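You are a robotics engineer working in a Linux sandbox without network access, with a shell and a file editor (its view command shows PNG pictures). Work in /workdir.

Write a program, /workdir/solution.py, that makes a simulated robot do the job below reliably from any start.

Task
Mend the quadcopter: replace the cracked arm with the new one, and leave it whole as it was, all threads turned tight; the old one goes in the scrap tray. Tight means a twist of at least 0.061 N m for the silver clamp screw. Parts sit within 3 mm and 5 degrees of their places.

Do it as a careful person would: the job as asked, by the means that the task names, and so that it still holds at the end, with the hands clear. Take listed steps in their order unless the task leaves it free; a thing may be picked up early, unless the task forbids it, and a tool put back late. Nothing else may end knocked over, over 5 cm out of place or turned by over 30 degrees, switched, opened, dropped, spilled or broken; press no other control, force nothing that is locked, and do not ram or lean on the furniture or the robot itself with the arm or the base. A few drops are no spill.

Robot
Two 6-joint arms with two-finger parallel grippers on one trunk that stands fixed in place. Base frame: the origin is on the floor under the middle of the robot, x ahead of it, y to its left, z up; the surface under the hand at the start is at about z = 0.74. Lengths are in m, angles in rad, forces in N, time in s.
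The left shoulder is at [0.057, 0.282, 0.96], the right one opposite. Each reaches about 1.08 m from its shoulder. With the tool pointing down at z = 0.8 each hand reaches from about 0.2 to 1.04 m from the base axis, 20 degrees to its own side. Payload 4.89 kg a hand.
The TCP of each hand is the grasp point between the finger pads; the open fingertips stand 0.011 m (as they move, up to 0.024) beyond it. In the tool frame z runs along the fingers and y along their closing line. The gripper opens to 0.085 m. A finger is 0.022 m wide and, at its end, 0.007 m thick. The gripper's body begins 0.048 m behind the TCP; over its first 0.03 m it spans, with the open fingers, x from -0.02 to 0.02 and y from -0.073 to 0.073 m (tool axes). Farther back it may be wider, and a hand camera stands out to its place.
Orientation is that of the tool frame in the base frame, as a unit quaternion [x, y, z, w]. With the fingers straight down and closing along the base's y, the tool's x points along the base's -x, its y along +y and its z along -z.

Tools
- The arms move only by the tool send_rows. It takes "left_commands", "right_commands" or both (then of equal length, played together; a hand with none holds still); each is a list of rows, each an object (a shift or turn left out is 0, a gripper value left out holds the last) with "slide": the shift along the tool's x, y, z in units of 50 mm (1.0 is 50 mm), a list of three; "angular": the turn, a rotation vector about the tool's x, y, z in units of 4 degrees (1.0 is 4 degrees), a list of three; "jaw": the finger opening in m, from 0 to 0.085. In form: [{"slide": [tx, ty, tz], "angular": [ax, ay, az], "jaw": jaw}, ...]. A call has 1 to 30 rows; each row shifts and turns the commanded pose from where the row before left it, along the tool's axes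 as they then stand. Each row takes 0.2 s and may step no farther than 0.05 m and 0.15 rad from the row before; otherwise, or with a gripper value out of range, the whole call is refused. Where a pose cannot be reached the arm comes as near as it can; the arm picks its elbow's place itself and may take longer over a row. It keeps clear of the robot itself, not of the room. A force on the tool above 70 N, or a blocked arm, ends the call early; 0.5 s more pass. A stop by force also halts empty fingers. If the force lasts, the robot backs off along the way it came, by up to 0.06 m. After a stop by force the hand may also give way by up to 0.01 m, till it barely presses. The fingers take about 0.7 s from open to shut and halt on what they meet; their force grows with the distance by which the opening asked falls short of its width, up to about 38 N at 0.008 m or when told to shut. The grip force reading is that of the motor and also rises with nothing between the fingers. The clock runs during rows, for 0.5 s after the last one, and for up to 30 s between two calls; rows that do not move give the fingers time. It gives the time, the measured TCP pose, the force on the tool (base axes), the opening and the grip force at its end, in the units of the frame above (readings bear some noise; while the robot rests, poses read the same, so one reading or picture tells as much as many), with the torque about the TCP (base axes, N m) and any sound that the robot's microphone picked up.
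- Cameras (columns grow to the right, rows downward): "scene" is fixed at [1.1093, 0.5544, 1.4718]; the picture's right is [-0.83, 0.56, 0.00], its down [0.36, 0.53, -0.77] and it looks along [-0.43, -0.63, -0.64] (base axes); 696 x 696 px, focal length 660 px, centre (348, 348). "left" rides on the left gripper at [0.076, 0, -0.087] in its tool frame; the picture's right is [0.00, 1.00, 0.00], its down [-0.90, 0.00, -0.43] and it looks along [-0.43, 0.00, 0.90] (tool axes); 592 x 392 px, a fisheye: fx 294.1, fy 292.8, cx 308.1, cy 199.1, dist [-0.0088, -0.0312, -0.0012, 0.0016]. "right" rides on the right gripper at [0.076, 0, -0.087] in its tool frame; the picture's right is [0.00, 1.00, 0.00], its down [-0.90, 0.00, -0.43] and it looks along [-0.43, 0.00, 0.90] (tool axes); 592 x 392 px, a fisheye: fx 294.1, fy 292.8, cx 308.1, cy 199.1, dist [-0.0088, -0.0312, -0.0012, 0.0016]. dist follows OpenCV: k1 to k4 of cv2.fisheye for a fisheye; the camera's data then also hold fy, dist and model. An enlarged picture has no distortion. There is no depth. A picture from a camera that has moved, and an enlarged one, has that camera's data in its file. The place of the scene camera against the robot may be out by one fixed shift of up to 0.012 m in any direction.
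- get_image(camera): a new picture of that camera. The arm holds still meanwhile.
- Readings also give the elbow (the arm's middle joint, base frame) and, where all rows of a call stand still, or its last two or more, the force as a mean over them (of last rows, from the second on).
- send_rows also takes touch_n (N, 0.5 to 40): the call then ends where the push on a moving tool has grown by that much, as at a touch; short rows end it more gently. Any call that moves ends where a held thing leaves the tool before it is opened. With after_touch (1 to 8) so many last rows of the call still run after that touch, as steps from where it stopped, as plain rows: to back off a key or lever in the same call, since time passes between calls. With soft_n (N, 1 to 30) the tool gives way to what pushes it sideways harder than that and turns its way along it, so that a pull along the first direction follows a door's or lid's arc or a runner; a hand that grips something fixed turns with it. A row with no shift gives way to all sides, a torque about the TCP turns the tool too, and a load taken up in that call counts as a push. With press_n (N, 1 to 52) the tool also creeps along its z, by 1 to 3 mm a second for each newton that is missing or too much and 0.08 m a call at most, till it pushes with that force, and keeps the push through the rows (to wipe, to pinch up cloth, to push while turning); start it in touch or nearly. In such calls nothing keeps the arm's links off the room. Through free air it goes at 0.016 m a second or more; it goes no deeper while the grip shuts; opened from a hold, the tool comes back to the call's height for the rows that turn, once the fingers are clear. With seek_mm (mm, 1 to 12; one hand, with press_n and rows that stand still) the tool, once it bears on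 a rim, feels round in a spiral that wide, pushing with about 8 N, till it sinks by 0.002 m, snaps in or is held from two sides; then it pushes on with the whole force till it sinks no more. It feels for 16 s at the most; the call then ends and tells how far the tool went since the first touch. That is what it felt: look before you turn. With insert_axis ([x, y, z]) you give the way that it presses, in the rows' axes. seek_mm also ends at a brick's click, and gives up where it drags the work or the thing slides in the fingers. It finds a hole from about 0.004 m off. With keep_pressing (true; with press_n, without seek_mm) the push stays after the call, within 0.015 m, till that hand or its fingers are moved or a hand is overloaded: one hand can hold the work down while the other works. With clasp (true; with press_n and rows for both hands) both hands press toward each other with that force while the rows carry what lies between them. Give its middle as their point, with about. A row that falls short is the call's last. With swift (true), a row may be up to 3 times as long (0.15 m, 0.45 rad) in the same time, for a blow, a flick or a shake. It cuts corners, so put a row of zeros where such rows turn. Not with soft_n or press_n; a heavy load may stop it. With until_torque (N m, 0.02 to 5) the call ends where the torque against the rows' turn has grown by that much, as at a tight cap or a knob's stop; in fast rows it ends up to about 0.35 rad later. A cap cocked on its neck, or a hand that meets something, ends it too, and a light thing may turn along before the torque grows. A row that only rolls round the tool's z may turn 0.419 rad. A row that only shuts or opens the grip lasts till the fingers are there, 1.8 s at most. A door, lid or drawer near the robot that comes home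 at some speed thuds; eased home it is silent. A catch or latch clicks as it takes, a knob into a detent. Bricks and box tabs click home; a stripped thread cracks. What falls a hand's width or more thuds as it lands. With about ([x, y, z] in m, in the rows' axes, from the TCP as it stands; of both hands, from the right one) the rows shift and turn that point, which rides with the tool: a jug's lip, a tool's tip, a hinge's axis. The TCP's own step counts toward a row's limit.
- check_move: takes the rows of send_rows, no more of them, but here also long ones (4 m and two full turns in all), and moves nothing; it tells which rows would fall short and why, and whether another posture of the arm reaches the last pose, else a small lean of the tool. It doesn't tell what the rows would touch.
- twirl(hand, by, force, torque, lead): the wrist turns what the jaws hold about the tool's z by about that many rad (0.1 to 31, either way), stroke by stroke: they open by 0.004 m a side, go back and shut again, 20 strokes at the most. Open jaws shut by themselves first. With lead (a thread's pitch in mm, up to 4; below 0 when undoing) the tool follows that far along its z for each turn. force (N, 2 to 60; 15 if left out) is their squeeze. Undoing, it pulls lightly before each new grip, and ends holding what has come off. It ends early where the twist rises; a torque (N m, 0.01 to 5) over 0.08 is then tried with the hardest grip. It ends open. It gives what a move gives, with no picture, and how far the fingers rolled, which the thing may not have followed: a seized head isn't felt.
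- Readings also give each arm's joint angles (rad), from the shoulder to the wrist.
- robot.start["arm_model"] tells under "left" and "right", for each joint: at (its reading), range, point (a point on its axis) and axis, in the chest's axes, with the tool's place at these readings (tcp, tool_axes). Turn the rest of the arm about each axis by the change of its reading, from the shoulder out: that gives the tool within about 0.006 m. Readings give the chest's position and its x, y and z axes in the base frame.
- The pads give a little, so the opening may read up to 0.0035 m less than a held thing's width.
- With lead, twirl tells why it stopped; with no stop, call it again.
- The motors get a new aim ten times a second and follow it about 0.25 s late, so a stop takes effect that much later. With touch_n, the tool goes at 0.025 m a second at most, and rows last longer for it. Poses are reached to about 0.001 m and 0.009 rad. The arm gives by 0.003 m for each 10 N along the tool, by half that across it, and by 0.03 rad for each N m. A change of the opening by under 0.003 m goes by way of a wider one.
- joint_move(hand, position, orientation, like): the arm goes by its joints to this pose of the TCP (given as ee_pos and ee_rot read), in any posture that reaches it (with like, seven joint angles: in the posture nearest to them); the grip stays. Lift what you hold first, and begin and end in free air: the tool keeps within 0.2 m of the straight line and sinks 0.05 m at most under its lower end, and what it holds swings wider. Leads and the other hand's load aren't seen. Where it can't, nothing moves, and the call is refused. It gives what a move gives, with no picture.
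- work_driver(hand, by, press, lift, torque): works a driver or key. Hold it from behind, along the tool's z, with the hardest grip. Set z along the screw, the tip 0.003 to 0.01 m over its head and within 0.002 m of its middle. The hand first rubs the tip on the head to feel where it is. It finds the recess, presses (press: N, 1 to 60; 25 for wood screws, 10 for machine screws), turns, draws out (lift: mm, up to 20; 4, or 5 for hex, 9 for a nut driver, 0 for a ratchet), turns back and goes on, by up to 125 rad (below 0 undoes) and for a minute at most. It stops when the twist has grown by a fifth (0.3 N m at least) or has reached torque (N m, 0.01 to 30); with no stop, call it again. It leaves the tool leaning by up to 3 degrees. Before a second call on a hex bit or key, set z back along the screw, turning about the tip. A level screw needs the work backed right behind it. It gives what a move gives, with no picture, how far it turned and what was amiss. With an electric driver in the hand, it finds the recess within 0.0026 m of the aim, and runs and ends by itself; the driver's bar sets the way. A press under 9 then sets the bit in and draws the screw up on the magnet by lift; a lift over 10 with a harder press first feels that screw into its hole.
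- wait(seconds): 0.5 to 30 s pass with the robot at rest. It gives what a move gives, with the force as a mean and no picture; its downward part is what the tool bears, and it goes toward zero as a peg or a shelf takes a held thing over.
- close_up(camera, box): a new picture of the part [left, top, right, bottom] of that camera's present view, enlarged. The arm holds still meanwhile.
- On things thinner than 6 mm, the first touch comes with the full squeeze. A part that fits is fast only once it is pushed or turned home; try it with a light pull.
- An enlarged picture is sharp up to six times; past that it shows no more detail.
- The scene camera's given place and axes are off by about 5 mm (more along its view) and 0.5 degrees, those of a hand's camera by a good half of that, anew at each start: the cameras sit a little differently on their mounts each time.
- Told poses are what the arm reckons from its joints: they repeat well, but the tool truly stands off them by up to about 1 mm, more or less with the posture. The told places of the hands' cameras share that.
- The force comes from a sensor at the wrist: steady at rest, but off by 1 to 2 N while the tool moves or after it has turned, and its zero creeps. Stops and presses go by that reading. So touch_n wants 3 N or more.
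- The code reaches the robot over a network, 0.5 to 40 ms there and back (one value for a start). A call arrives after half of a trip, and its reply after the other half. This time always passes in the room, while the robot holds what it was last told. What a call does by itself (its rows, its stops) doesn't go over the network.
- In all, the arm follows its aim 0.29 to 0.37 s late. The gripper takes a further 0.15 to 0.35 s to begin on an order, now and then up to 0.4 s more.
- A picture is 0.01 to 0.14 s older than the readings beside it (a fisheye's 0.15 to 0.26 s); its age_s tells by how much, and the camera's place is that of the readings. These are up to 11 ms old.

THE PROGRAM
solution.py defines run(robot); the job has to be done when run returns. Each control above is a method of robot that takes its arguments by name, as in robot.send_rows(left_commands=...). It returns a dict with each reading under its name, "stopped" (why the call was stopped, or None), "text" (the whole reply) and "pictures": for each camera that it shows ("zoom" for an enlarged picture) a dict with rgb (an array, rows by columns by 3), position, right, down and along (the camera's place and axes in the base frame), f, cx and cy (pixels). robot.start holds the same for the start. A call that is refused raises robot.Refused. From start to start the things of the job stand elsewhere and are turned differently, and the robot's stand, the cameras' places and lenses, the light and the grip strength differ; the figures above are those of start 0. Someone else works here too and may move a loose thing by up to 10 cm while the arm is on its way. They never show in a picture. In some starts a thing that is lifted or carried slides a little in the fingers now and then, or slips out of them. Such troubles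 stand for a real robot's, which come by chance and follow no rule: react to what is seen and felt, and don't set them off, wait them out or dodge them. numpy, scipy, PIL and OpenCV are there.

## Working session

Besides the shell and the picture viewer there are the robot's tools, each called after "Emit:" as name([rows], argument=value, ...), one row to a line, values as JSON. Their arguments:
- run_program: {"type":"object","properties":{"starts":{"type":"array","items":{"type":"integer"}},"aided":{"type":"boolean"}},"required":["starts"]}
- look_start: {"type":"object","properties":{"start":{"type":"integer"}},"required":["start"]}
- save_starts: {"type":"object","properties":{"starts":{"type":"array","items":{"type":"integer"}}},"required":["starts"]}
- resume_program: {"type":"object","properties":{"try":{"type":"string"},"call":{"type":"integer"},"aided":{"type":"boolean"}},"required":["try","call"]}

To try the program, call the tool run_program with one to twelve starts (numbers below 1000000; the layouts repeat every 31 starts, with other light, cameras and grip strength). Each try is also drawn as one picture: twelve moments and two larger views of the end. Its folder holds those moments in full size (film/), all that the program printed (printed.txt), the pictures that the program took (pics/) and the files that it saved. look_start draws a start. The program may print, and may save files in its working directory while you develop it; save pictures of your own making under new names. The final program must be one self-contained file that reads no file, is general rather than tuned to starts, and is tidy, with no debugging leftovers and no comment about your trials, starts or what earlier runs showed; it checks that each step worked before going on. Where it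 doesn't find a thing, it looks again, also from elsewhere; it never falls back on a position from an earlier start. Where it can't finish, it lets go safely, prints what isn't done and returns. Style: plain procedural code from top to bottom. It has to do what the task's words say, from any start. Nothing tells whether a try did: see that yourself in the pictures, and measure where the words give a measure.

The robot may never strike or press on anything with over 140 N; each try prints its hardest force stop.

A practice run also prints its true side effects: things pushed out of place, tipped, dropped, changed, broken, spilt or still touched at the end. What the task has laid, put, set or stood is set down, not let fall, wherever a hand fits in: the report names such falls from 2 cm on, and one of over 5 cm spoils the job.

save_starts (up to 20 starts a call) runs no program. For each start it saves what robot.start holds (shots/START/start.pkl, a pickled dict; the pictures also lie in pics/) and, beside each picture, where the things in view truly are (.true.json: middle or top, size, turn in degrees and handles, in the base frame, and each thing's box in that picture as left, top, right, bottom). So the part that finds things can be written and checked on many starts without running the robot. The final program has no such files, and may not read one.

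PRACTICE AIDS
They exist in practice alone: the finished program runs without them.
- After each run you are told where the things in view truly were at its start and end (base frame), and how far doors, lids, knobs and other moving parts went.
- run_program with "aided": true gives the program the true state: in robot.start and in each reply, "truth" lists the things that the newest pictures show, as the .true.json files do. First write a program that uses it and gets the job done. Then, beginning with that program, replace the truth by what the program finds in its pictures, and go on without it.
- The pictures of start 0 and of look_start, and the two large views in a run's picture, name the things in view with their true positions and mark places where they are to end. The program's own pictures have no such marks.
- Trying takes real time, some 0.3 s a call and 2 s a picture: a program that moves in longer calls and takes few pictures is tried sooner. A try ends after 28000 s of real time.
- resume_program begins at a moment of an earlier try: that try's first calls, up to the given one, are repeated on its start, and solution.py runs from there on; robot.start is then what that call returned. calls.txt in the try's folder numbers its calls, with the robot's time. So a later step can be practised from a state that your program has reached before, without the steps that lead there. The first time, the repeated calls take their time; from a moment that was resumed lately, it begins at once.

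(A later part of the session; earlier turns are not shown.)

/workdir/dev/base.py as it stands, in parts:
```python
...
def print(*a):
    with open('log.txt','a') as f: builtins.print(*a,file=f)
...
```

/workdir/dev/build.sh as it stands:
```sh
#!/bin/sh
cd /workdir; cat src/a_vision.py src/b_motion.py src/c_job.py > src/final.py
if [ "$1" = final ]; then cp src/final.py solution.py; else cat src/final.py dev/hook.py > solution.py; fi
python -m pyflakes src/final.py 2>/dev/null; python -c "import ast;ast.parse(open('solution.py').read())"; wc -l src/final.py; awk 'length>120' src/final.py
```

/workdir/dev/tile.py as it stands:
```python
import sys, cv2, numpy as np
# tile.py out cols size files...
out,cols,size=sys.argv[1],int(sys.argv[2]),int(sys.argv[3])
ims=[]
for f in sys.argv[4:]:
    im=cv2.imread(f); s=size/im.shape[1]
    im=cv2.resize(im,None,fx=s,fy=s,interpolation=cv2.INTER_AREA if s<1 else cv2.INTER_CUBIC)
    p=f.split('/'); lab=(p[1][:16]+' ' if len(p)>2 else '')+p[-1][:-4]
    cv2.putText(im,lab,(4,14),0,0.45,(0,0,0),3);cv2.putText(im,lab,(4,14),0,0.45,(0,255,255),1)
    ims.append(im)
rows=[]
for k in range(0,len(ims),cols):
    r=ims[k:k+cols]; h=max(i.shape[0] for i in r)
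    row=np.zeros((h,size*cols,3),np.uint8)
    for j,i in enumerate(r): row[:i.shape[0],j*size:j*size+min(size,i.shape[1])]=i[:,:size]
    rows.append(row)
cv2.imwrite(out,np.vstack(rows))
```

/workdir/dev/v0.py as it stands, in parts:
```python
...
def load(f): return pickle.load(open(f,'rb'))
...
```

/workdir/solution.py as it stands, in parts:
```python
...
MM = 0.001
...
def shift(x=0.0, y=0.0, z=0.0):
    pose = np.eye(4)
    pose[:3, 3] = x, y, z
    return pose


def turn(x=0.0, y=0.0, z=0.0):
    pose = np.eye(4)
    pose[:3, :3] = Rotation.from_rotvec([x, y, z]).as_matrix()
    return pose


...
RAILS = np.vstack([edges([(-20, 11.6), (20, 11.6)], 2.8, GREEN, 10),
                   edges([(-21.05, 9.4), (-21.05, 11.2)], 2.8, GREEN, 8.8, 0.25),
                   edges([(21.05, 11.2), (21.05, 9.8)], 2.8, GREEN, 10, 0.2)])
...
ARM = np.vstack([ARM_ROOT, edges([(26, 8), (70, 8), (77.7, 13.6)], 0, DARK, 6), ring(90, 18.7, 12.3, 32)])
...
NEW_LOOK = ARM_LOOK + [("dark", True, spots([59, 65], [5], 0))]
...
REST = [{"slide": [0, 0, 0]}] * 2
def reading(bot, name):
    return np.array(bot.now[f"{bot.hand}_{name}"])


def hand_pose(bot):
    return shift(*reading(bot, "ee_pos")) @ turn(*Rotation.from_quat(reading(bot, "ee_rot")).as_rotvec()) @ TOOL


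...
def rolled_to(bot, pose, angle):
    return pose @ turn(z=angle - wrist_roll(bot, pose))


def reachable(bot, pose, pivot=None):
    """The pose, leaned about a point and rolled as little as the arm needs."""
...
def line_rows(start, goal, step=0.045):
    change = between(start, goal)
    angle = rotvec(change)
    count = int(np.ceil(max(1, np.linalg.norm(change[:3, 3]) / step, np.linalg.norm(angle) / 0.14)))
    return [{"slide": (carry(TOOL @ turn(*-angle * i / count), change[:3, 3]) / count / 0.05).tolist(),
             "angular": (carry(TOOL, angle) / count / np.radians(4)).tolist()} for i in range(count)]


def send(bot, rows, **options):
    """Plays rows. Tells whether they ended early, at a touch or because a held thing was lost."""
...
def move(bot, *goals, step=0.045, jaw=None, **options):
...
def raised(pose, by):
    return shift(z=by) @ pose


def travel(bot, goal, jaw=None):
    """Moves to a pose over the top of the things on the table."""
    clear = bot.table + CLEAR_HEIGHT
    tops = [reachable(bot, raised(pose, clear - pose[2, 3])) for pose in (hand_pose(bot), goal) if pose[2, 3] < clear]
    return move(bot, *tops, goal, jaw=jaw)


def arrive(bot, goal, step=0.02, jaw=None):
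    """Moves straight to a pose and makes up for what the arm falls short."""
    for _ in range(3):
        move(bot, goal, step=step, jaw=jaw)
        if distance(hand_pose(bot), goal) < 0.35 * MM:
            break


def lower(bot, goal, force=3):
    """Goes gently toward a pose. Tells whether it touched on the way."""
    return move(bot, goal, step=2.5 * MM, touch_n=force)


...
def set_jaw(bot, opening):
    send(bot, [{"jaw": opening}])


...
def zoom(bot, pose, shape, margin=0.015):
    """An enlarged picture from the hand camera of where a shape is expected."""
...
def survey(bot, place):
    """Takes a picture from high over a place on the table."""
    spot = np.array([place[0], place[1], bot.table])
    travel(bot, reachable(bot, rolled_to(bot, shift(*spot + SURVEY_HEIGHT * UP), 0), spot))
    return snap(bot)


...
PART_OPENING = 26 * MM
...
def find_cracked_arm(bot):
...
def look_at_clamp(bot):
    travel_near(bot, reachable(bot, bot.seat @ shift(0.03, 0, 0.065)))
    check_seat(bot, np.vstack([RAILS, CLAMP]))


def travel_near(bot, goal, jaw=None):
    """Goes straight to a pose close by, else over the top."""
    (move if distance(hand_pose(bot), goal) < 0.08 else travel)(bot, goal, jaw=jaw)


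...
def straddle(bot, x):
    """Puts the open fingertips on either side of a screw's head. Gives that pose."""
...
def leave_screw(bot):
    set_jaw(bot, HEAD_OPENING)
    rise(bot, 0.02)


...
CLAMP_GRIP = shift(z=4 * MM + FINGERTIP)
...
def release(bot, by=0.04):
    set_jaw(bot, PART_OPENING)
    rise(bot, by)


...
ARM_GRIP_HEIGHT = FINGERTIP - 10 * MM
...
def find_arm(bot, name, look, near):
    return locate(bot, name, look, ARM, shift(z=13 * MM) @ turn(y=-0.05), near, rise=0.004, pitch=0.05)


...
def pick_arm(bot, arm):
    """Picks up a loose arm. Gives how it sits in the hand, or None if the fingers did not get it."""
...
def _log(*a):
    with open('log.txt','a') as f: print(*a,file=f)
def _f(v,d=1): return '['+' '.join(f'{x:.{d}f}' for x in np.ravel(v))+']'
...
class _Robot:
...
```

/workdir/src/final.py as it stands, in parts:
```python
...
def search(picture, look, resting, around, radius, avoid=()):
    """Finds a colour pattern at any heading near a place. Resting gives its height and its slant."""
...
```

```bash
cd /workdir; cat > dev/rep.py <<'E'
import pickle,glob,sys,re,numpy as np
for d in sorted(glob.glob(f'runs/{sys.argv[1]}_start*'),key=lambda s:int(s.split('start')[1])):
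    hist=[]
    for f in sorted(glob.glob(d+'/k*.pkl')):
        p=pickle.load(open(f,'rb'))
        t=[(t['centre'][2],t['yaw']) for t in p['truth'] or [] if 'screw' in t['name']]
        if len(t)==2: hist.append(t)
    out=[]
    for i in (0,1):
        h=[t[i] for t in hist]; up=[k for k,(z,y) in enumerate(h) if z>0.7685]
        if up and up[-1]<len(h)-1: out.append([int((h[up[-1]][1]-y+90)%360-90) for z,y in h[up[-1]+1:]][::2])
    L=open(d+'/log.txt').read()
    g=max(float(x) for x in re.findall(r' g ([\d.]+)',L))
    ev=' '.join(f"{n}:{L.count('=> '+n+' '+v)}" for n,v in (('lifts_freely','False'),('feels_tight','False'),('head_is_down','False'),('in_hand','None'),('is_seated','False'),('tray_is_at','False'),('pick_arm','None'),('calibrate_camera','False'),('feel_height','False')) if '=> '+n+' '+v in L)
    print(d[5:],'grip',g,'past seat',out,ev,'LEFT' if 'left the tool' in L else '',open(d+'/printed.txt').read().strip()[:60])
E
python dev/rep.py 011; python dev/rep.py 010
```

```text
011_start0 grip 38.5 past seat [[38, 38], [44]]  LEFT The new arm is fitted, both screws are tight and the cracked
011_start1 grip 31.7 past seat [[34, 34], [40]]   The new arm is fitted, both screws are tight and the cracked
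011_start2 grip 44.4 past seat [[46, 45], [47]] lifts_freely:1  The new arm is fitted, both screws are tight and the cracked
011_start3 grip 43.4 past seat [[44, 43], [45]] lifts_freely:1  The new arm is fitted, both screws are tight and the cracked
011_start4 grip 21.3 past seat [[20, 19], [22]] lifts_freely:2  The new arm is fitted, both screws are tight and the cracked
011_start5 grip 37.4 past seat [[39, 39, 39, 39, 39], [45, 48, 52, 54]] lifts_freely:2 head_is_down:4 LEFT Stopped, as 1 of the screws did not prove tight. Not done: t
011_start9 grip 31.5 past seat [[33, 33, 33, 33, 33], [37, 41, 43, 46]] head_is_down:4 LEFT Stopped, as 1 of the screws did not prove tight. Not done: t
011_start10 grip 41.1 past seat [[0, 0, 0, 0, 0, 0, 0, 0, 0, 0, 0, 0, 0, 0, 0, 0, 0], [0, 0, 0, 0, 0, 0, 0, 0, 0, 0, 0, 0, 0, 0, 0, 0, 0]]  LEFT Stopped, as the cracked arm was not found. Not done: lay the
011_start11 grip 38.6 past seat [[37, 37], [41]] in_hand:1 LEFT The new arm is fitted, both screws are tight and the cracked
011_start13 grip 38.5 past seat [[39, 39], [45]] lifts_freely:4  The new arm is fitted, both screws are tight and the cracked
011_start17 grip 21.4 past seat [[24, 24], [28]] lifts_freely:1  The new arm is fitted, both screws are tight and the cracked
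011_start22 grip 42.5 past seat [[42, 42, 48], [44, 44]] head_is_down:1 LEFT The new arm is fitted, both screws are tight and the cracked
010_start0 grip 0.2 past seat []   Stopped, as the cracked arm was not found. Not done: find th
010_start9 grip 0.2 past seat []   Stopped, as the cracked arm was not found. Not done: find th
010_start12 grip 23.6 past seat [[25, 25], [30]]   The new arm is fitted, both screws are tight and the cracked
```

```bash
cd /workdir; tail -n 62 runs/009_start1/solution.py; grep -v "^[0-9]" runs/009_start1/log.txt | head -50 | cut -c1-150
```

```text
def still(h,n=1,**k): return send(h,[{'slide':[0,0,0]}]*n,'still',**k)
def jaw(h,w): return send(h,[{'jaw':w}],'jaw')
def show(r):
    print('   TRUTH',' '.join(f"{t['name'][:3]}{t['centre']}/{t['yaw']:.0f}/{t['tilt']}" for t in r.get('truth',[]) if 'centre' in t and any(n in t['name'] for n in ('clamp','arm','quad'))).replace(', ',','))
def pix(h,P):
    p,R=pose(h); v=R.T@(np.array(P)-p)-[0.076,0,-0.087]
    c=np.array([v[1],v@[-0.902,0,-0.431],v@[-0.431,0,0.902]]); r=np.hypot(c[0],c[1]); th=np.arctan2(r,c[2])
    return np.array([305,198])+294*th*c[:2]/max(r,1e-9),np.linalg.norm(v)
def zoom(h,name,P=None,size=0.07,t=True):
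    if P is None: box=[248,190,368,310]
    else:
        c,d=pix(h,P); a=min(195,294*size/2/d); c=np.clip(c,a,np.array([592,392])-a); box=[int(c[0]-a),int(c[1]-a),int(c[0]-a)+int(2*a),int(c[1]-a)+int(2*a)]
    r=call('close_up',camera=h,box=box)
    keep(h,name,r,'zoom')
    if t: show(r)
    return r
def wide(h,name):
    r=call('get_image',camera=h); keep(h,name,r,h); return r
def keep(h,name,r,k):
    pic=dict(r['pictures'][k]); pic['tcp']=pose(h)[0];pic['R']=pose(h)[1];pic['truth']=r.get('truth');pic['w']=S['last'][h+'_width']
    pickle.dump(pic,open(f"k{S['n']:03d}_{name}.pkl",'wb')); cv2.imwrite(f"k{S['n']:03d}_{name}.png",pic['rgb'][:,:,::-1])
def thing(r,name):
    return [t for t in r['truth'] if t['name']==name and 'centre' in t]
import builtins
def print(*a):
    with open('log.txt','a') as f: builtins.print(*a,file=f)
def slack(h,p,lean=(0,0,0)):
    sg=1 if h=='left' else -1
    up=Rot.from_rotvec(lean).apply(Z); w=np.array(p)+0.242*up
    a=azim(h,w); n=np.array([-np.sin(a),np.cos(a),0]); e=np.cross(n,up); e/=np.linalg.norm(e)
    q=w-0.0997*e+sg*0.1333*n-[0.06,0.42*sg,0.96]
    return 0.8172-np.linalg.norm(q)
def lean_for(h,p,m=0.012):
    a=azim(h,p)
    for d in range(0,45):
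        l=-np.radians(d)*np.array([-np.sin(a),np.cos(a),0])
        if slack(h,p,l)>m: break
    return l
def run(robot):
    init(robot); h='left'
    t=thing(robot.start,'red arm clamp')[0]; c=np.array(t['centre']); c[2]=0.78; a=np.radians(t['yaw']); u=np.array([np.cos(a),np.sin(a),0])
    s=c+u*0.013; mid=azim(h,s); D=[]
    def rec(tag,r,n=1):
        T=[r['left_ft_torque'][2]]+[still(h)['left_ft_torque'][2] for i in range(n)]
        q=call('close_up',camera=h,box=[248,190,368,310]); sc=sorted(thing(q,'silver clamp screw'),key=lambda t:np.linalg.norm(np.array(t['centre'])[:2]-s[:2]))
        D.append(dict(tag=tag,j=r['left_joint angles'][-1],T=T,w=r['left_width'],g=r['left_finger_force'],yaw=sc[0]['yaw'] if sc else np.nan,cy=[x['yaw'] for x in thing(q,'red arm clamp')],stop=r['stopped'],z=r['left_ee_pos'][2],F=r['left_ft_force'])); pickle.dump(D,open('D.pkl','wb'))
    move('right',[0.35,-0.55,1.05])
    send(h,leg(h,s+Z*0.04,mid+1.0,(0,0,0),jaw=0.014)+leg(h,s+Z*0.020,step=0.007))
    rec('shut',jaw(h,0.0))
    y=mid+1.0
    for i in range(22):
        y+=0.06; rec('undo',move(h,None,y),0)
    for i in range(50):
        y-=0.04; rec('slow',move(h,None,y))
    for sp in (0.05,0.15,0.41):
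        send(h,[{'jaw':0.013}]+leg(h,None,mid+1.2)+[{'jaw':0.0}])
        rec(f'fast{sp}',move(h,None,mid-1.0,turn=max(sp,0.075)),0)
    for th in (0.06,0.08,0.1,0.12,0.14,0.17,0.2):
        send(h,[{'jaw':0.013}]+leg(h,None,mid+0.8)+leg(h,None,mid+0.6)); rec('ref',jaw(h,0.0))
        rec(f'until{th}',move(h,None,mid-0.6,turn=0.08,until_torque=th),0); S['cmd'][h]=(s+Z*0.02,)+S['cmd'][h][1:]
    send(h,[{'jaw':0.013}]+leg(h,None,mid)+[{'jaw':0.0}]+leg(h,None,mid+2)+[{'jaw':0.013}]+leg(h,None,mid))
    r=call('twirl',hand=h,by=6,force=40,lead=0.8,torque=0.09); brief('twirl',r); print(r['text'][-300:]); rec('twirl',r,0)
ht_joint angles: [-0.855, -0.496, 0.0, 2.173, 1.679, 1.571, -0.855]
right_elbow: [-0.0669, -0.263, 1.3339]
chest position: [-0.0, 0.0, 0.9598]
chest axes: [[1.0, 0.0, 0.0], [0.0, 1.0, 0.0], [0.0, 0.0, 1.0]]
fingers rolled: 0.506
strokes: 2
stopped: the twist at the wrist rose to the torque asked for
```

```bash
cd /workdir; python - <<'E'
import pickle,numpy as np
for s in (1,4,5,17):
    D=pickle.load(open(f'runs/009_start{s}/D.pkl','rb'))
    print('start',s,'grip',D[0]['g'])
    print(' undo',' '.join(f"{d['yaw']:.0f}:{np.mean(d['T']):.2f}" for d in D if d['tag'] in('shut','undo')))
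    print(' slow',' '.join(f"{d['yaw']:.0f}:{np.mean(d['T']):.3f}" for d in D if d['tag']=='slow')[150:])
    print(' rest',' '.join(f"{d['tag']}={d['yaw']:.0f}:{np.mean(d['T']):.2f}{'S' if d['stop'] else ''}" for d in D if d['tag'] not in('slow','undo','shut','ref')))
E
```

```text
start 1 grip 31.1
 undo -135:-0.01 -132:-0.03 -129:-0.02 -125:-0.01 -122:-0.02 -118:0.00 -115:0.00 -111:-0.01 -108:0.00 -104:0.00 -101:-0.02 -97:-0.02 -94:-0.01 -91:-0.01 -87:-0.01 -84:0.01 -80:-0.01 -77:-0.01 -74:0.01 -70:-0.01 -66:0.01 -63:0.00 -60:0.01
 slow 10 -96:0.015 -99:0.025 -101:0.005 -103:0.000 -105:-0.015 -108:0.010 -110:0.005 -112:0.010 -114:0.015 -117:0.025 -119:0.030 -121:0.035 -124:0.035 -126:0.025 -128:0.010 -130:0.000 -132:0.045 -134:0.030 -136:0.010 -138:0.010 -139:-0.010 -139:0.025 -139:0.000 -139:0.005 -139:-0.005 -139:-0.035 -139:-0.035 -139:-0.020 -138:-0.025 -138:-0.005 -138:0.000 -139:0.005 -141:0.035 -143:0.020 -144:0.020
 rest fast0.05=-166:-0.05 fast0.15=-168:-0.05 fast0.41=-170:-0.04 until0.06=-170:-0.03S until0.08=-170:-0.03S until0.1=-171:-0.03S until0.12=-171:0.01S until0.14=-173:0.02 until0.17=-174:0.04 until0.2=-175:0.06 twirl=-153:-0.04S
start 4 grip 20.2
 undo -135:0.04 -131:0.01 -128:0.04 -125:0.03 -121:0.03 -118:0.04 -115:0.04 -111:0.03 -108:0.03 -104:0.05 -101:0.04 -97:0.05 -94:0.03 -90:0.05 -87:0.05 -84:0.03 -80:0.04 -77:0.04 -74:0.05 -70:0.05 -67:0.06 -63:0.06 -60:0.06
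 slow -96:0.055 -98:0.060 -100:0.045 -103:0.050 -105:0.045 -107:0.045 -109:0.030 -112:0.050 -114:0.040 -116:0.045 -119:0.040 -121:0.050 -123:0.040 -126:0.050 -128:0.045 -130:0.050 -131:0.030 -131:0.040 -131:0.030 -131:0.035 -131:0.010 -131:0.005 -131:0.005 -131:0.005 -130:0.005 -129:-0.015 -129:0.010 -130:0.020 -132:0.010 -133:0.015 -136:0.020 -137:0.035 -139:0.050 -141:0.045 -143:0.045
 rest fast0.05=-154:0.01 fast0.15=-156:0.01 fast0.41=-157:0.02 until0.06=-157:-0.02S until0.08=-157:-0.01S until0.1=-158:-0.06 until0.12=-159:-0.05 until0.14=-160:-0.06 until0.17=-160:-0.05 until0.2=-161:-0.04 twirl=-155:-0.05S
start 5 grip 36.7
 undo -135:-0.01 -132:-0.03 -128:-0.02 -125:-0.02 -121:-0.02 -118:-0.02 -114:-0.02 -111:-0.02 -107:-0.03 -104:-0.02 -100:-0.03 -97:-0.03 -93:-0.03 -90:-0.03 -86:-0.04 -83:-0.05 -79:-0.04 -76:-0.04 -72:-0.04 -69:-0.04 -65:-0.04 -62:-0.05 -58:-0.03
 slow 025 -89:-0.035 -91:-0.025 -93:-0.025 -96:-0.030 -97:-0.015 -100:-0.025 -102:-0.020 -104:-0.025 -106:-0.025 -108:-0.020 -110:-0.015 -112:-0.025 -114:-0.025 -114:-0.020 -113:-0.035 -108:-0.025 -110:-0.015 -111:-0.015 -114:-0.005 -116:-0.010 -117:0.000 -119:-0.005 -122:0.005 -124:-0.005 -125:0.010 -128:0.000 -130:0.010 -132:0.010 -134:0.015 -136:0.015 -138:0.025 -140:0.035 -142:0.055 -144:0.050 -146:0.035 -148:0.060
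 rest fast0.05=-170:0.02 fast0.15=-172:0.01 fast0.41=-175:0.01 until0.06=-175:-0.03S until0.08=-175:-0.03S until0.1=-175:-0.05S until0.12=-176:0.00S until0.14=-176:0.03S until0.17=-177:0.03S until0.2=-179:0.14 twirl=-153:0.01S
start 17 grip 20.4
 undo -135:0.03 -132:-0.02 -128:0.00 -125:0.01 -121:-0.01 -118:-0.01 -114:0.01 -111:0.00 -108:-0.01 -104:0.00 -101:0.00 -97:0.01 -94:-0.01 -91:0.01 -87:0.00 -84:0.00 -80:0.00 -77:-0.02 -73:0.01 -70:0.03 -66:0.03 -63:0.02 -60:0.01
 slow -96:0.035 -98:0.025 -101:0.015 -103:0.025 -105:0.025 -107:0.010 -110:0.020 -112:0.010 -114:0.025 -116:0.005 -119:0.025 -121:0.000 -123:-0.015 -126:0.015 -128:0.005 -130:0.015 -132:0.015 -135:0.010 -135:0.035 -135:-0.005 -135:0.005 -135:0.005 -135:-0.020 -135:0.000 -135:-0.025 -135:-0.035 -135:-0.025 -134:-0.040 -133:-0.025 -133:-0.020 -133:0.030 -135:0.020 -137:0.015 -138:0.010 -140:0.015
 rest fast0.05=-153:0.02 fast0.15=-155:0.00 fast0.41=-156:0.01 until0.06=-156:-0.02S until0.08=-156:0.00S until0.1=-157:0.05S until0.12=-158:-0.02 until0.14=-159:-0.02 until0.17=-160:0.00 until0.2=-160:0.00 twirl=-158:-0.03
```

```bash
cd /workdir; python - <<'E'
import glob,re
for d in sorted(glob.glob('runs/01[01]_start*')):
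    L=open(d+'/log.txt').read().split('\n'); out=[]
    for i,l in enumerate(L):
        if '=> lifts_freely' in l:
            k=2 if 'True' in l else 3
            a,b=L[i-k],L[i-k+1]
            F=lambda s:[float(x) for x in re.search(r'F \[(.*?)\]',s).group(1).split()]
            out.append(f"{a.split()[1].split('/')[-2][:6]}:{F(a)[2]}>{F(b)[2]}{'' if k==2 else '!'}")
    print(d[5:],' '.join(out))
E
```

```text
010_start0 
010_start12 undo_s:3.0>2.2 undo_s:2.0>1.7 set_cl:0.3>-0.5 lift_c:-0.1>-1.0 lift_c:-1.1>-1.2
010_start9 
011_start0 undo_s:2.7>2.3 undo_s:2.5>2.5 set_cl:0.6>-0.2 lift_c:0.1>-0.9 lift_c:-0.8>-0.5
011_start1 undo_s:-6.4>-6.5 undo_s:-6.8>-6.9 set_cl:1.0>0.0 lift_c:-0.1>-0.6 lift_c:-0.8>-0.4
011_start10 undo_s:-9.0>-9.0 undo_s:-8.7>-8.6 set_cl:0.6>-0.2 lift_c:0.0>-0.8 lift_c:-0.7>-1.2
011_start11 undo_s:10.0>10.1 undo_s:9.7>10.1 set_cl:-0.1>-1.5 lift_c:-0.5>-0.7 lift_c:-1.0>-1.6
011_start13 undo_s:-0.9>-1.5 undo_s:-1.5>-1.6 set_cl:0.8>-0.7! undo_s:-1.0>-1.1 undo_s:-1.6>-0.9 set_cl:3.3>-2.6! undo_s:-1.0>-1.2 undo_s:-0.5>-0.9 set_cl:0.4>-0.9 lift_c:0.0>-1.6! lift_c:0.2>-1.3! lift_c:0.1>-0.7 lift_c:-0.9>-0.6
011_start17 undo_s:0.0>0.8 undo_s:2.5>0.0! undo_s:0.4>-0.4 set_cl:0.8>0.1 lift_c:0.2>-1.0 lift_c:-1.1>-0.8
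011_start2 undo_s:-4.9>-5.3 undo_s:-5.5>-5.8 set_cl:0.8>-0.8! undo_s:-4.4>-5.5 undo_s:-5.1>-5.5 set_cl:0.2>-0.4 lift_c:0.6>-0.8 lift_c:-0.4>-1.0
011_start22 undo_s:3.5>3.8 undo_s:3.8>3.5 set_cl:0.2>-0.6 lift_c:0.1>-0.8 lift_c:-0.8>-0.9
011_start3 undo_s:0.0>0.7 undo_s:3.4>-0.3! undo_s:0.3>0.6 set_cl:0.5>0.0 lift_c:-0.3>-1.7 lift_c:-1.2>-0.8
011_start4 undo_s:7.3>4.4! undo_s:4.8>4.6 undo_s:4.1>7.3 set_cl:0.7>-0.3 lift_c:0.4>-1.1! lift_c:0.0>-1.4 lift_c:-1.3>-1.3
011_start5 undo_s:0.6>0.9 undo_s:1.3>0.7 set_cl:0.7>-0.2 lift_c:0.9>-0.6! lift_c:0.6>-1.4! lift_c:0.1>-1.2 lift_c:-1.3>-1.0
011_start9 undo_s:-2.8>-3.7 undo_s:-3.5>-3.7 set_cl:0.2>-0.5 lift_c:0.3>-0.2 lift_c:-0.5>-0.6
```

```bash
cd /workdir; grep -n "left the tool" runs/011_start*/log.txt | cut -c1-260; grep -n "scrap_cr\|lift_cracked\|find_tray\|lay_arm" runs/011_start10/log.txt | head -3 | cut -c1-50; awk '/lift_cracked_arm\/lifts/{f=1} f' runs/011_start10/log.txt | head -36 | sed 's/TRUTH.*cra\[/cra[/' | cut -c1-210
```

```text
runs/011_start0/log.txt:227:161 tighten_screws/drive_screw/stroke t 341.7 p [837.0 54.3 803.4] F [-0.8 0.8 4.5] Tz 0.0 w 0.0 g 30.5 j6 2.585  ['stopped in row 6 (left hand): the held thing left the tool; the commanded p']
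runs/011_start10/log.txt:120:89 locate/survey/travel t 195.8 p [612.8 37.5 865.6] F [0.1 1.5 -2.8] Tz -0.08 w 0.0 g 32.9 j6 -0.778  ['stopped in row 7 (left hand): the held thing left the tool; the commanded p']
runs/011_start11/log.txt:164:115 fit_new_arm/travel t 232.2 p [515.2 -114.6 865.6] F [-0.1 1.1 0.8] Tz 0.04 w 0.0 g 30.6 j6 -1.89  ['stopped in row 7 (left hand): the held thing left the tool; the commanded p']
runs/011_start22/log.txt:262:191 tighten_screws/drive_screw/stroke t 402.6 p [634.4 60.4 803.4] F [1.3 -5.7 6.3] Tz 0.2 w 0.0 g 32.4 j6 2.508  ['stopped in row 6 (left hand): the held thing left the tool; the commanded p']
runs/011_start5/log.txt:38:18 find_cracked_arm/feel_height/rise t 27.1 p [847.2 18.6 804.0] F [0.3 -0.2 0.2] Tz 0.0 w 2.0 g 0.1 j6 -2.82  ['stopped in row 2 (left hand): the held thing left the tool; the commanded p']
runs/011_start9/log.txt:349:256 tighten_screws/drive_screw/stroke t 552.7 p [636.1 59.4 803.7] F [0.8 0.9 -0.8] Tz -0.02 w 0.0 g 24.0 j6 1.868  ['stopped in row 8 (left hand): the held thing left the tool; the commanded p']
104:77 scrap_cracked_arm/lift_cracked_arm/travel_n
107:79 scrap_cracked_arm/lift_cracked_arm/arrive t
108:80 scrap_cracked_arm/lift_cracked_arm/arrive t
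84 scrap_cracked_arm/lift_cracked_arm/lifts_freely t 185.5 p [613.4 37.2 778.7] F [0.1 -0.2 0.0] Tz 0.01 w 16.0 g 41.1 j6 -1.944  
85 scrap_cracked_arm/lift_cracked_arm/lifts_freely t 188.3 p [613.1 37.3 786.2] F [0.3 -0.7 -0.8] Tz -0.01 w 16.0 g 40.5 j6 -1.944  
   => lifts_freely True 
86 scrap_cracked_arm/lift_cracked_arm/lifts_freely t 189.8 p [613.1 37.3 786.2] F [0.4 -0.4 -0.7] Tz -0.01 w 16.0 g 40.4 j6 -1.944  
87 scrap_cracked_arm/lift_cracked_arm/lifts_freely t 192.9 p [613.2 37.4 796.5] F [0.3 -0.2 -1.2] Tz 0.01 w 16.0 g 40.6 j6 -1.944  
   => lifts_freely True 
88 find_tray/locate/likely_places PIC scene cra[616 41 790]/-134/0 lon[693 120 778]/-89/0 scr[784 -132 755]/-93/0
   search TRAY_LOOK [775 -140 740] yaw -92 like 0.97
89 locate/survey/travel t 195.8 p [612.8 37.5 865.6] F [0.1 1.5 -2.8] Tz -0.08 w 0.0 g 32.9 j6 -0.778  ['stopped in row 7 (left hand): the held thing left the tool; the commanded p']
90 locate/survey/snap PIC left cra[624 91 775]/-135/95 lon[693 120 778]/-89/0 scr[784 -132 755]/-93/0
   search TRAY_LOOK [710 -145 740] yaw 116 like 0.24
91 find_tray/locate/zoom PIC left cra[624 91 775]/-135/95 lon[693 120 778]/-89/0 scr[784 -132 755]/-93/0
   fit TRAY share 0.04 moved [10.1 -4.1 -0.0] [0.0 -0.0 -5.8] at [709.3 -134.1 740.1] ERR [6.0 -74.5 0.1] [-0.0 -0.0 -156.8]
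   fit TRAY share 0.04 moved [-10.1 4.1 -0.0] [-0.0 0.0 -5.8] at [709.3 -134.1 740.1] ERR [6.0 -74.5 0.1] [-0.0 0.0 23.2]
92 locate/survey/travel t 199.9 p [507.5 253.9 1059.9] F [-0.3 2.1 -7.1] Tz 0.01 w 0.0 g 33.5 j6 -0.045  
93 locate/survey/snap PIC left cra[624 91 775]/-135/95 lon[693 120 778]/-89/0
   search TRAY_LOOK [780 -35 740] yaw -100 like 0.41
94 locate/survey/travel t 203.2 p [770.4 -31.4 1060.4] F [0.1 2.4 -6.2] Tz 0.0 w 0.0 g 32.6 j6 0.002  
95 locate/survey/snap PIC left cra[624 91 775]/-135/95 scr[784 -132 755]/-93/0 lon[693 120 778]/-89/0
   search TRAY_LOOK [785 -135 740] yaw 88 like 1.00
96 find_tray/locate/zoom PIC left cra[624 91 775]/-135/95 scr[784 -132 755]/-93/0 lon[693 120 778]/-89/0
   fit TRAY share 0.40 moved [1.1 -0.2 -0.0] [-0.0 -0.0 -1.0] at [785.2 -133.9 740.1] ERR [1.9 1.3 0.1] [-0.0 0.0 -180.0]
   fit TRAY share 0.40 moved [-1.1 0.2 -0.0] [0.0 0.0 -1.0] at [785.2 -133.9 740.1] ERR [1.9 1.3 0.1] [0.0 0.0 0.0]
97 locate/survey/travel t 205.3 p [765.1 -28.4 1060.3] F [0.1 1.8 -5.5] Tz 0.01 w 0.0 g 32.9 j6 0.0  
98 locate/survey/snap PIC left cra[624 91 775]/-135/95 scr[784 -132 755]/-93/0 lon[693 120 778]/-89/0
   search OLD_LOOK None
99 find_arm/locate/likely_places PIC scene cra[624 91 775]/-135/95 scr[784 -132 755]/-93/0 lon[693 120 778]/-89/0
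   search OLD_LOOK [864 -66 753] yaw 168 like 0.06
100 locate/survey/travel t 207.2 p [812.7 -44.5 1054.9] F [0.2 2.6 -5.7] Tz -0.04 w 0.0 g 33.0 j6 -0.003  
101 locate/survey/snap PIC left cra[624 91 775]/-135/95 scr[784 -132 755]/-93/0 lon[693 120 778]/-89/0
   search OLD_LOOK [1050 -19 753] yaw 16 like 0.14
102 locate/survey/travel t 209.0 p [926.2 19.2 1031.9] F [1.1 2.9 -5.9] Tz -0.19 w 0.0 g 33.3 j6 0.0  
103 locate/survey/snap PIC left cra[624 91 775]/-135/95 scr[784 -132 755]/-93/0 lon[693 120 778]/-89/0
   search OLD_LOOK [1012 -51 753] yaw 0 like 0.25
104 find_arm/locate/zoom PIC left cra[624 91 775]/-135/95 scr[784 -132 755]/-93/0 lon[693 120 778]/-89/0
   fit ARM share 0.30 moved [-1.9 -0.8 1.7] [0.0 -1.4 10.6] at [1009.6 -51.7 754.7] ERR [208.4 -322.7 -3.3] [-2.8 -3.5 -60.3]
```

```bash
cd /workdir; sed -n 222,232p runs/011_start0/log.txt | cut -c1-170; echo; sed -n 258,266p runs/011_start22/log.txt | cut -c1-170; echo; sed -n 345,352p runs/011_start9/log.txt | cut -c1-170; echo; sed -n 35,41p runs/011_start5/log.txt | cut -c1-250; echo; sed -n 158,176p runs/011_start11/log.txt | sed 's/red\[.*//' | cut -c1-200; ls runs/011_start10/film; python dev/tile.py dev/t.png 2 700 runs/011_start10/k090.png runs/011_start10/k093.png runs/011_start10/k099.png runs/011_start10/k098.png
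```

```text
156 tighten_screws/drive_screw/stroke t 320.6 p [837.3 55.0 800.1] F [-0.3 0.8 2.0] Tz -0.02 w 13.3 g 0.1 j6 2.852  
157 tighten_screws/drive_screw/stroke t 326.0 p [837.1 54.3 799.9] F [0.1 -1.7 -1.7] Tz 0.0 w 8.1 g 37.7 j6 -2.848  
158 tighten_screws/drive_screw/stroke t 331.1 p [836.7 54.2 799.9] F [-0.1 0.6 2.7] Tz -0.03 w 13.3 g 0.1 j6 2.847  
159 tighten_screws/drive_screw/stroke t 335.6 p [836.7 55.2 800.3] F [-0.8 -0.9 -1.7] Tz 0.05 w 8.1 g 38.3 j6 -2.85  
160 tighten_screws/drive_screw/stroke t 339.7 p [836.8 54.8 799.8] F [-0.1 0.6 2.7] Tz -0.01 w 14.0 g 0.1 j6 2.847  
161 tighten_screws/drive_screw/stroke t 341.7 p [837.0 54.3 803.4] F [-0.8 0.8 4.5] Tz 0.0 w 0.0 g 30.5 j6 2.585  ['stopped in row 6 (left hand): the held thing left the 
162 tighten_screws/drive_screw/feels_tight t 344.8 p [837.4 54.1 803.7] F [-0.6 -1.1 -0.5] Tz 0.02 w 14.0 g 0.0 j6 -0.778  
163 tighten_screws/drive_screw/feels_tight t 346.5 p [837.6 54.0 803.9] F [-0.9 -0.7 1.2] Tz -0.01 w 14.0 g 0.1 j6 0.707  
164 drive_screw/feels_tight/stroke t 347.6 p [837.5 54.0 803.8] F [-1.1 -1.0 1.0] Tz -0.01 w 14.0 g 0.1 j6 0.696  
165 drive_screw/feels_tight/stroke t 349.1 p [836.8 54.7 799.9] F [-0.2 1.0 1.8] Tz 0.06 w 8.1 g 37.9 j6 0.695  
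166 drive_screw/feels_tight/stroke t 351.9 p [836.5 55.1 800.0] F [-0.1 0.2 1.8] Tz -0.04 w 7.5 g 37.8 j6 -0.003 {'until_torque': 0.087} 

187 tighten_screws/drive_screw/stroke t 388.2 p [635.0 61.3 800.0] F [1.2 5.4 -2.0] Tz -0.1 w 8.0 g 42.0 j6 -2.862  
188 tighten_screws/drive_screw/stroke t 392.2 p [634.4 60.8 799.7] F [1.4 -6.6 4.8] Tz 0.14 w 14.1 g 0.0 j6 2.862  
189 tighten_screws/drive_screw/stroke t 396.6 p [635.3 61.5 800.1] F [-0.5 8.3 -2.4] Tz -0.12 w 8.0 g 41.2 j6 -2.861  
190 tighten_screws/drive_screw/stroke t 400.6 p [635.1 60.8 799.8] F [1.9 -6.3 4.9] Tz 0.14 w 13.7 g 0.2 j6 2.85  
191 tighten_screws/drive_screw/stroke t 402.6 p [634.4 60.4 803.4] F [1.3 -5.7 6.3] Tz 0.2 w 0.0 g 32.4 j6 2.508  ['stopped in row 6 (left hand): the held thing left the 
192 tighten_screws/drive_screw/feels_tight t 405.6 p [634.1 60.3 803.0] F [0.0 2.2 -0.9] Tz -0.05 w 14.1 g 0.0 j6 -0.778  
193 tighten_screws/drive_screw/feels_tight t 407.2 p [634.3 60.3 803.1] F [0.3 -2.0 1.8] Tz 0.05 w 14.1 g 0.1 j6 0.705  
194 drive_screw/feels_tight/stroke t 408.2 p [634.2 60.3 803.1] F [0.2 -1.7 1.6] Tz 0.05 w 14.1 g 0.0 j6 0.7  
195 drive_screw/feels_tight/stroke t 409.8 p [634.6 61.5 800.1] F [0.3 -2.4 1.7] Tz 0.07 w 8.0 g 41.9 j6 0.696  

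252 tighten_screws/drive_screw/stroke t 536.8 p [635.3 61.6 800.7] F [-1.2 4.5 2.7] Tz 0.07 w 8.0 g 30.7 j6 -2.861  
253 tighten_screws/drive_screw/stroke t 541.3 p [635.1 60.4 800.3] F [0.1 -0.6 -3.6] Tz -0.05 w 13.3 g 0.1 j6 2.855  
254 tighten_screws/drive_screw/stroke t 546.0 p [635.9 61.1 800.4] F [-2.1 2.6 2.1] Tz 0.09 w 8.0 g 31.2 j6 -2.85  
255 tighten_screws/drive_screw/stroke t 550.3 p [636.1 60.3 800.4] F [0.3 -0.5 -3.2] Tz -0.06 w 13.3 g 0.1 j6 2.847  
256 tighten_screws/drive_screw/stroke t 552.7 p [636.1 59.4 803.7] F [0.8 0.9 -0.8] Tz -0.02 w 0.0 g 24.0 j6 1.868  ['stopped in row 8 (left hand): the held thing left th
257 tighten_screws/drive_screw/feels_tight t 555.4 p [635.9 59.4 803.4] F [0.2 0.4 0.8] Tz 0.0 w 14.0 g 0.0 j6 -0.74  
258 tighten_screws/drive_screw/feels_tight t 557.1 p [636.1 59.3 803.6] F [0.4 0.1 -1.5] Tz -0.02 w 14.0 g 0.1 j6 0.698  
259 drive_screw/feels_tight/stroke t 558.2 p [636.1 59.3 803.6] F [-0.2 0.0 -1.4] Tz -0.03 w 14.0 g 0.0 j6 0.698  

   => calibrate_camera True mount [0.3 0.1 2.1] [-0.11 -0.07 -0.08] seat [860.4 19.2 765.2]
16 find_cracked_arm/feel_height t 23.8 p [847.7 18.5 821.2] F [0.5 2.0 -1.0] Tz 0.06 w 2.7 g 0.0 j6 -2.82  
17 find_cracked_arm/feel_height/lower t 26.3 p [847.3 18.4 803.6] F [0.3 0.3 0.7] Tz 0.01 w 0.0 g 17.7 j6 -2.82 {'touch_n': 3} ['stopped in row 10 (left hand): the force on the tool changed by as much as ']
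18 find_cracked_arm/feel_height/rise t 27.1 p [847.2 18.6 804.0] F [0.3 -0.2 0.2] Tz 0.0 w 2.0 g 0.1 j6 -2.82  ['stopped in row 2 (left hand): the held thing left the tool; the commanded p']
   => feel_height True mount [0.3 -0.5 3.5] [-0.11 -0.07 -0.08] seat [860.4 19.2 763.6]
19 undo_screws/look_at_clamp/travel_near t 28.4 p [830.3 19.1 828.4] F [0.8 -0.3 -0.2] Tz 0.01 w 2.0 g 0.0 j6 -2.813  
20 check_seat/measure/zoom PIC left TRUTH new[638 -54 761]/-176/6 red[859 19 769]/180/0 sil[872 19 766]/-135/0 sil[846 19 766]/-135/0 cra[818 19 772]/180/0 lon[928 19 778]/-135/0 scr[771 -216 755]/-151/0

110 fit_new_arm/pick_arm/arrive t 221.9 p [513.9 -175.9 803.9] F [1.9 0.5 -2.7] Tz -0.07 w 23.9 g 0.1 j6 -2.283  
111 fit_new_arm/pick_arm/arrive t 223.1 p [514.5 -175.3 803.1] F [1.2 0.1 -2.8] Tz -0.08 w 23.9 g 0.0 j6 -2.285  
112 fit_new_arm/pick_arm/lower t 227.1 p [510.6 -175.9 767.8] F [0.5 0.3 0.4] Tz 0.02 w 23.9 g 0.1 j6 -2.272 {'touch_n': 3} 
113 fit_new_arm/pick_arm/set_jaw t 228.4 p [510.6 -175.9 767.8] F [0.8 0.6 0.3] Tz 0.02 w 16.1 g 37.8 j6 -2.272  
114 fit_new_arm/pick_arm/rise t 230.4 p [511.1 -176.3 797.1] F [0.5 -0.1 0.0] Tz 0.0 w 16.1 g 37.6 j6 -2.272  
   => pick_arm [-44.9 0.0 -13.9] [0.0 0.2 0.0] 
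115 fit_new_arm/travel t 232.2 p [515.2 -114.6 865.6] F [-0.1 1.1 0.8] Tz 0.04 w 0.0 g 30.6 j6 -1.89  ['stopped in row 7 (left hand): the held thing left the tool; the commanded p']
   => in_hand None 
116 fit_new_arm/release/set_jaw t 233.6 p [515.3 -116.3 865.0] F [0.4 -0.4 0.0] Tz 0.01 w 26.0 g 0.0 j6 -1.894  
117 fit_new_arm/release/rise t 235.2 p [515.2 -116.2 905.1] F [0.0 0.1 0.4] Tz 0.01 w 26.0 g 0.1 j6 -1.894  
118 locate/survey/travel t 238.0 p [515.0 -115.1 1060.1] F [-2.8 0.3 5.4] Tz 0.12 w 26.0 g 0.1 j6 0.002  
119 locate/survey/snap PIC left TRUTH new[579 -170 761]/-175/6 
   search NEW_LOOK [618 -165 753] yaw -172 like 0.90
120 locate/survey/travel t 239.8 p [617.2 -164.6 1060.0] F [-2.5 -0.5 6.4] Tz 0.15 w 26.0 g 0.1 j6 0.0  
121 locate/survey/snap PIC left TRUTH new[579 -170 761]/-175/6 
   search NEW_LOOK [619 -169 753] yaw -176 like 0.96
122 find_arm/locate/zoom PIC left TRUTH new[579 -170 761]/-175/6 
   fit ARM share 0.90 moved [0.4 -1.5 -1.7] [0.0 -2.1 1.0] at [618.0 -167.5 751.2] ERR [1.2 0.9 2.3] [-0.1 1.0 0.0]
   fit ARM share 0.69 moved [-0.0 0.4 -0.3] [-0.0 1.9 1.1] at [564.7 -172.3 755.3] ERR [54.8 1.1 0.8] [-2.0 -0.1 -179.9]
00_0s.png
01_15s.png
02_31s.png
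03_52s.png
04_78s.png
05_95s.png
06_130s.png
07_154s.png
08_184s.png
09_206s.png
10_236s.png
11_250s.png
```

View /workdir/dev/t.png

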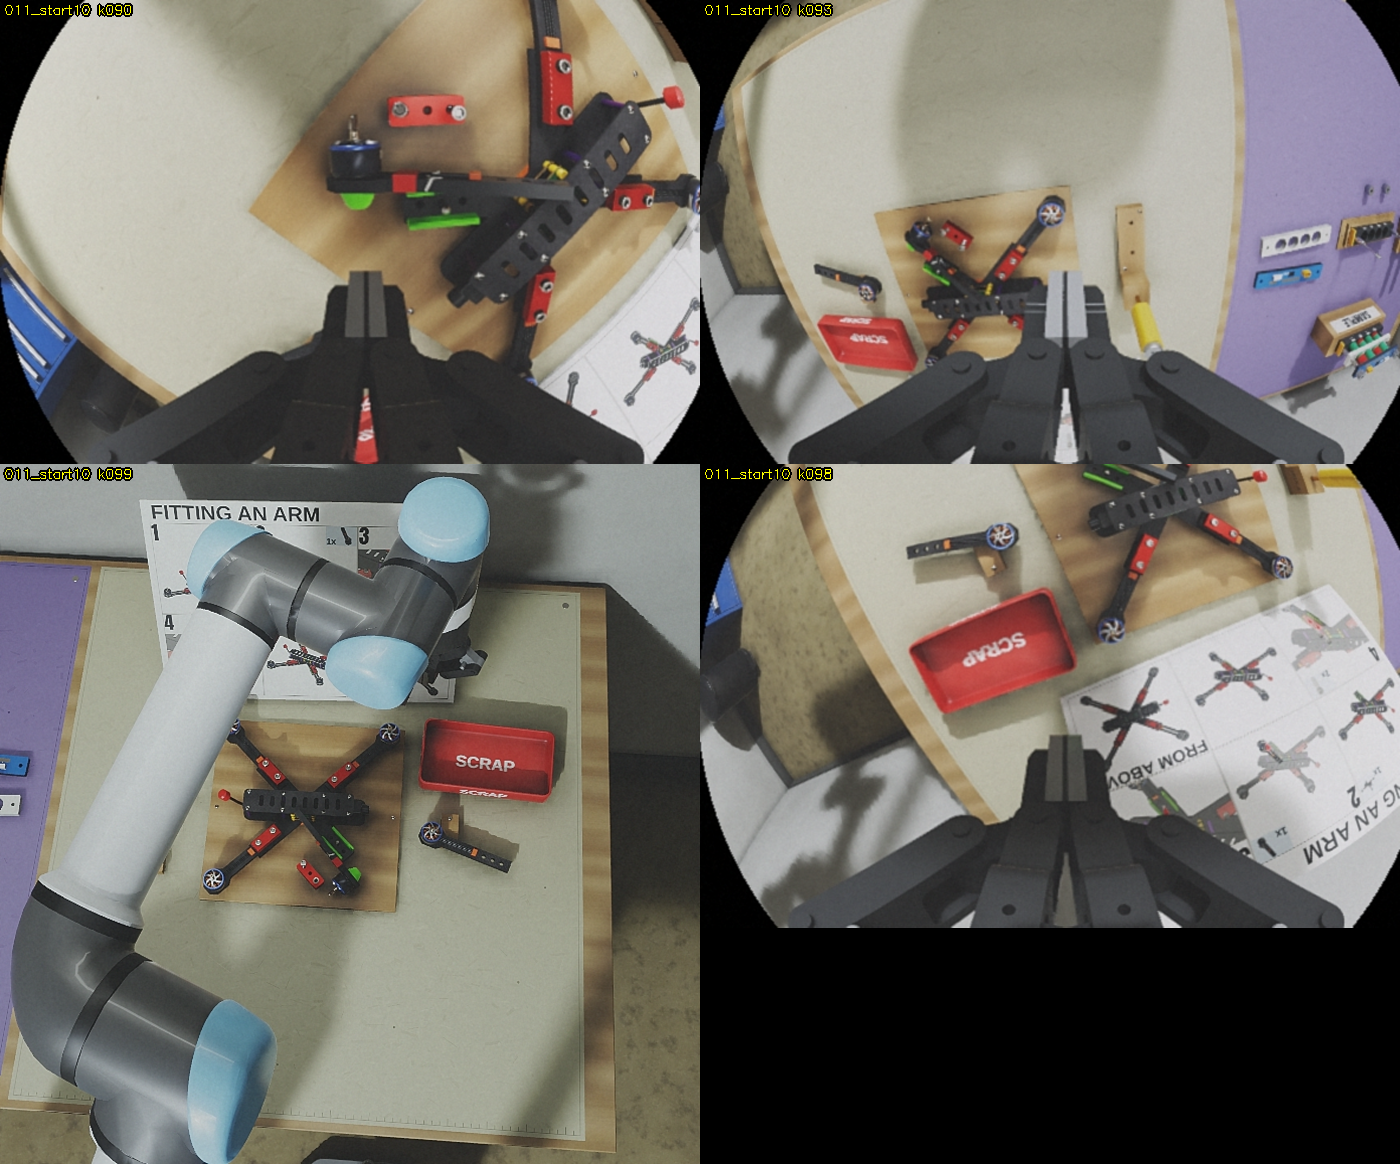

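```bash
cd /workdir; cat > dev/exp1.py <<'E'

def _exp(robot):
    bot = SimpleNamespace(robot=robot, now=robot.start, hand="left", mount=np.eye(4), table=0.74, avoid=())
    rng=np.random.default_rng(int(abs(robot.start['left_ee_pos'][0])*1e5))
    find_cracked_arm(bot)
    def _ft(tag):
        R=bot.seat[:3,:3]; _log('   FT',tag,_f(R.T@reading(bot,'ft_force')),_f(R.T@reading(bot,'ft_torque'),2))
    def _lift(tag,by):
        _ft(tag+' open'); set_jaw(bot,0.0); send(bot,2*REST); _ft(tag+' shut'); s=hand_pose(bot)
        send(bot, line_rows(s, raised(s, by), 2 * MM) + 3 * REST); _ft(tag+' up'); zoom(bot,bot.seat,RAILS,0.02)
        move(bot,s,step=2*MM); _ft(tag+' down')
    look_at_clamp(bot); straddle(bot,13); _lift('head',4*MM); leave_screw(bot)
    look_at_clamp(bot); g=bot.seat@CLAMP_GRIP; arrive(bot,raised(g,0.03),jaw=PART_OPENING); lower(bot,g); _lift('clamp',8*MM); release(bot)
    look_at_clamp(bot); g=bot.seat@shift(45*MM,0,ARM_GRIP_HEIGHT); arrive(bot,raised(g,0.03),jaw=PART_OPENING); lower(bot,g); _lift('arm',8*MM); release(bot)
    move(bot,raised(bot.seat,0.06),jaw=0.06); send(bot,REST); zoom(bot,bot.seat,RAILS,0.01)
    near=None
    for k in range(4):
        arm=find_arm(bot,'new arm',NEW_LOOK,near); held=pick_arm(bot,arm)
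        if held is None: continue
        spot=rolled_to(bot,shift(0.42,0.2,bot.table+rng.uniform(0.07,0.12)),rng.uniform(-2,2))
        travel(bot,spot); move(bot,spot@turn(x=rng.uniform(-0.25,0.25)*(k+1),y=rng.uniform(0,0.6)))
        set_jaw(bot,0.04); move(bot,raised(spot,0.05))
        p=survey(bot,spot[:3,3]); t=[t for t in p['truth'] if t['name']=='new arm'][0]; _log('   REST',t); near=shift(*t['centre'])
        if t['tilt']>20:
            T=near@turn(z=np.radians(t['yaw'])); survey(bot,near[:3,3]); zoom(bot,T@shift(-0.041),ARM,0.035)
            for dx,dz in ((0.04,0.1),(0.1,0.08),(0.005,0.06)):
                travel_near(bot,reachable(bot,T@shift(dx,0,dz)),jaw=0.024); zoom(bot,T@shift(-0.041),ARM)
            return
def run(robot):
    _exp(_Robot(robot))
E
dev/build.sh; cat dev/exp1.py >> solution.py
```

```text
952 src/final.py
```

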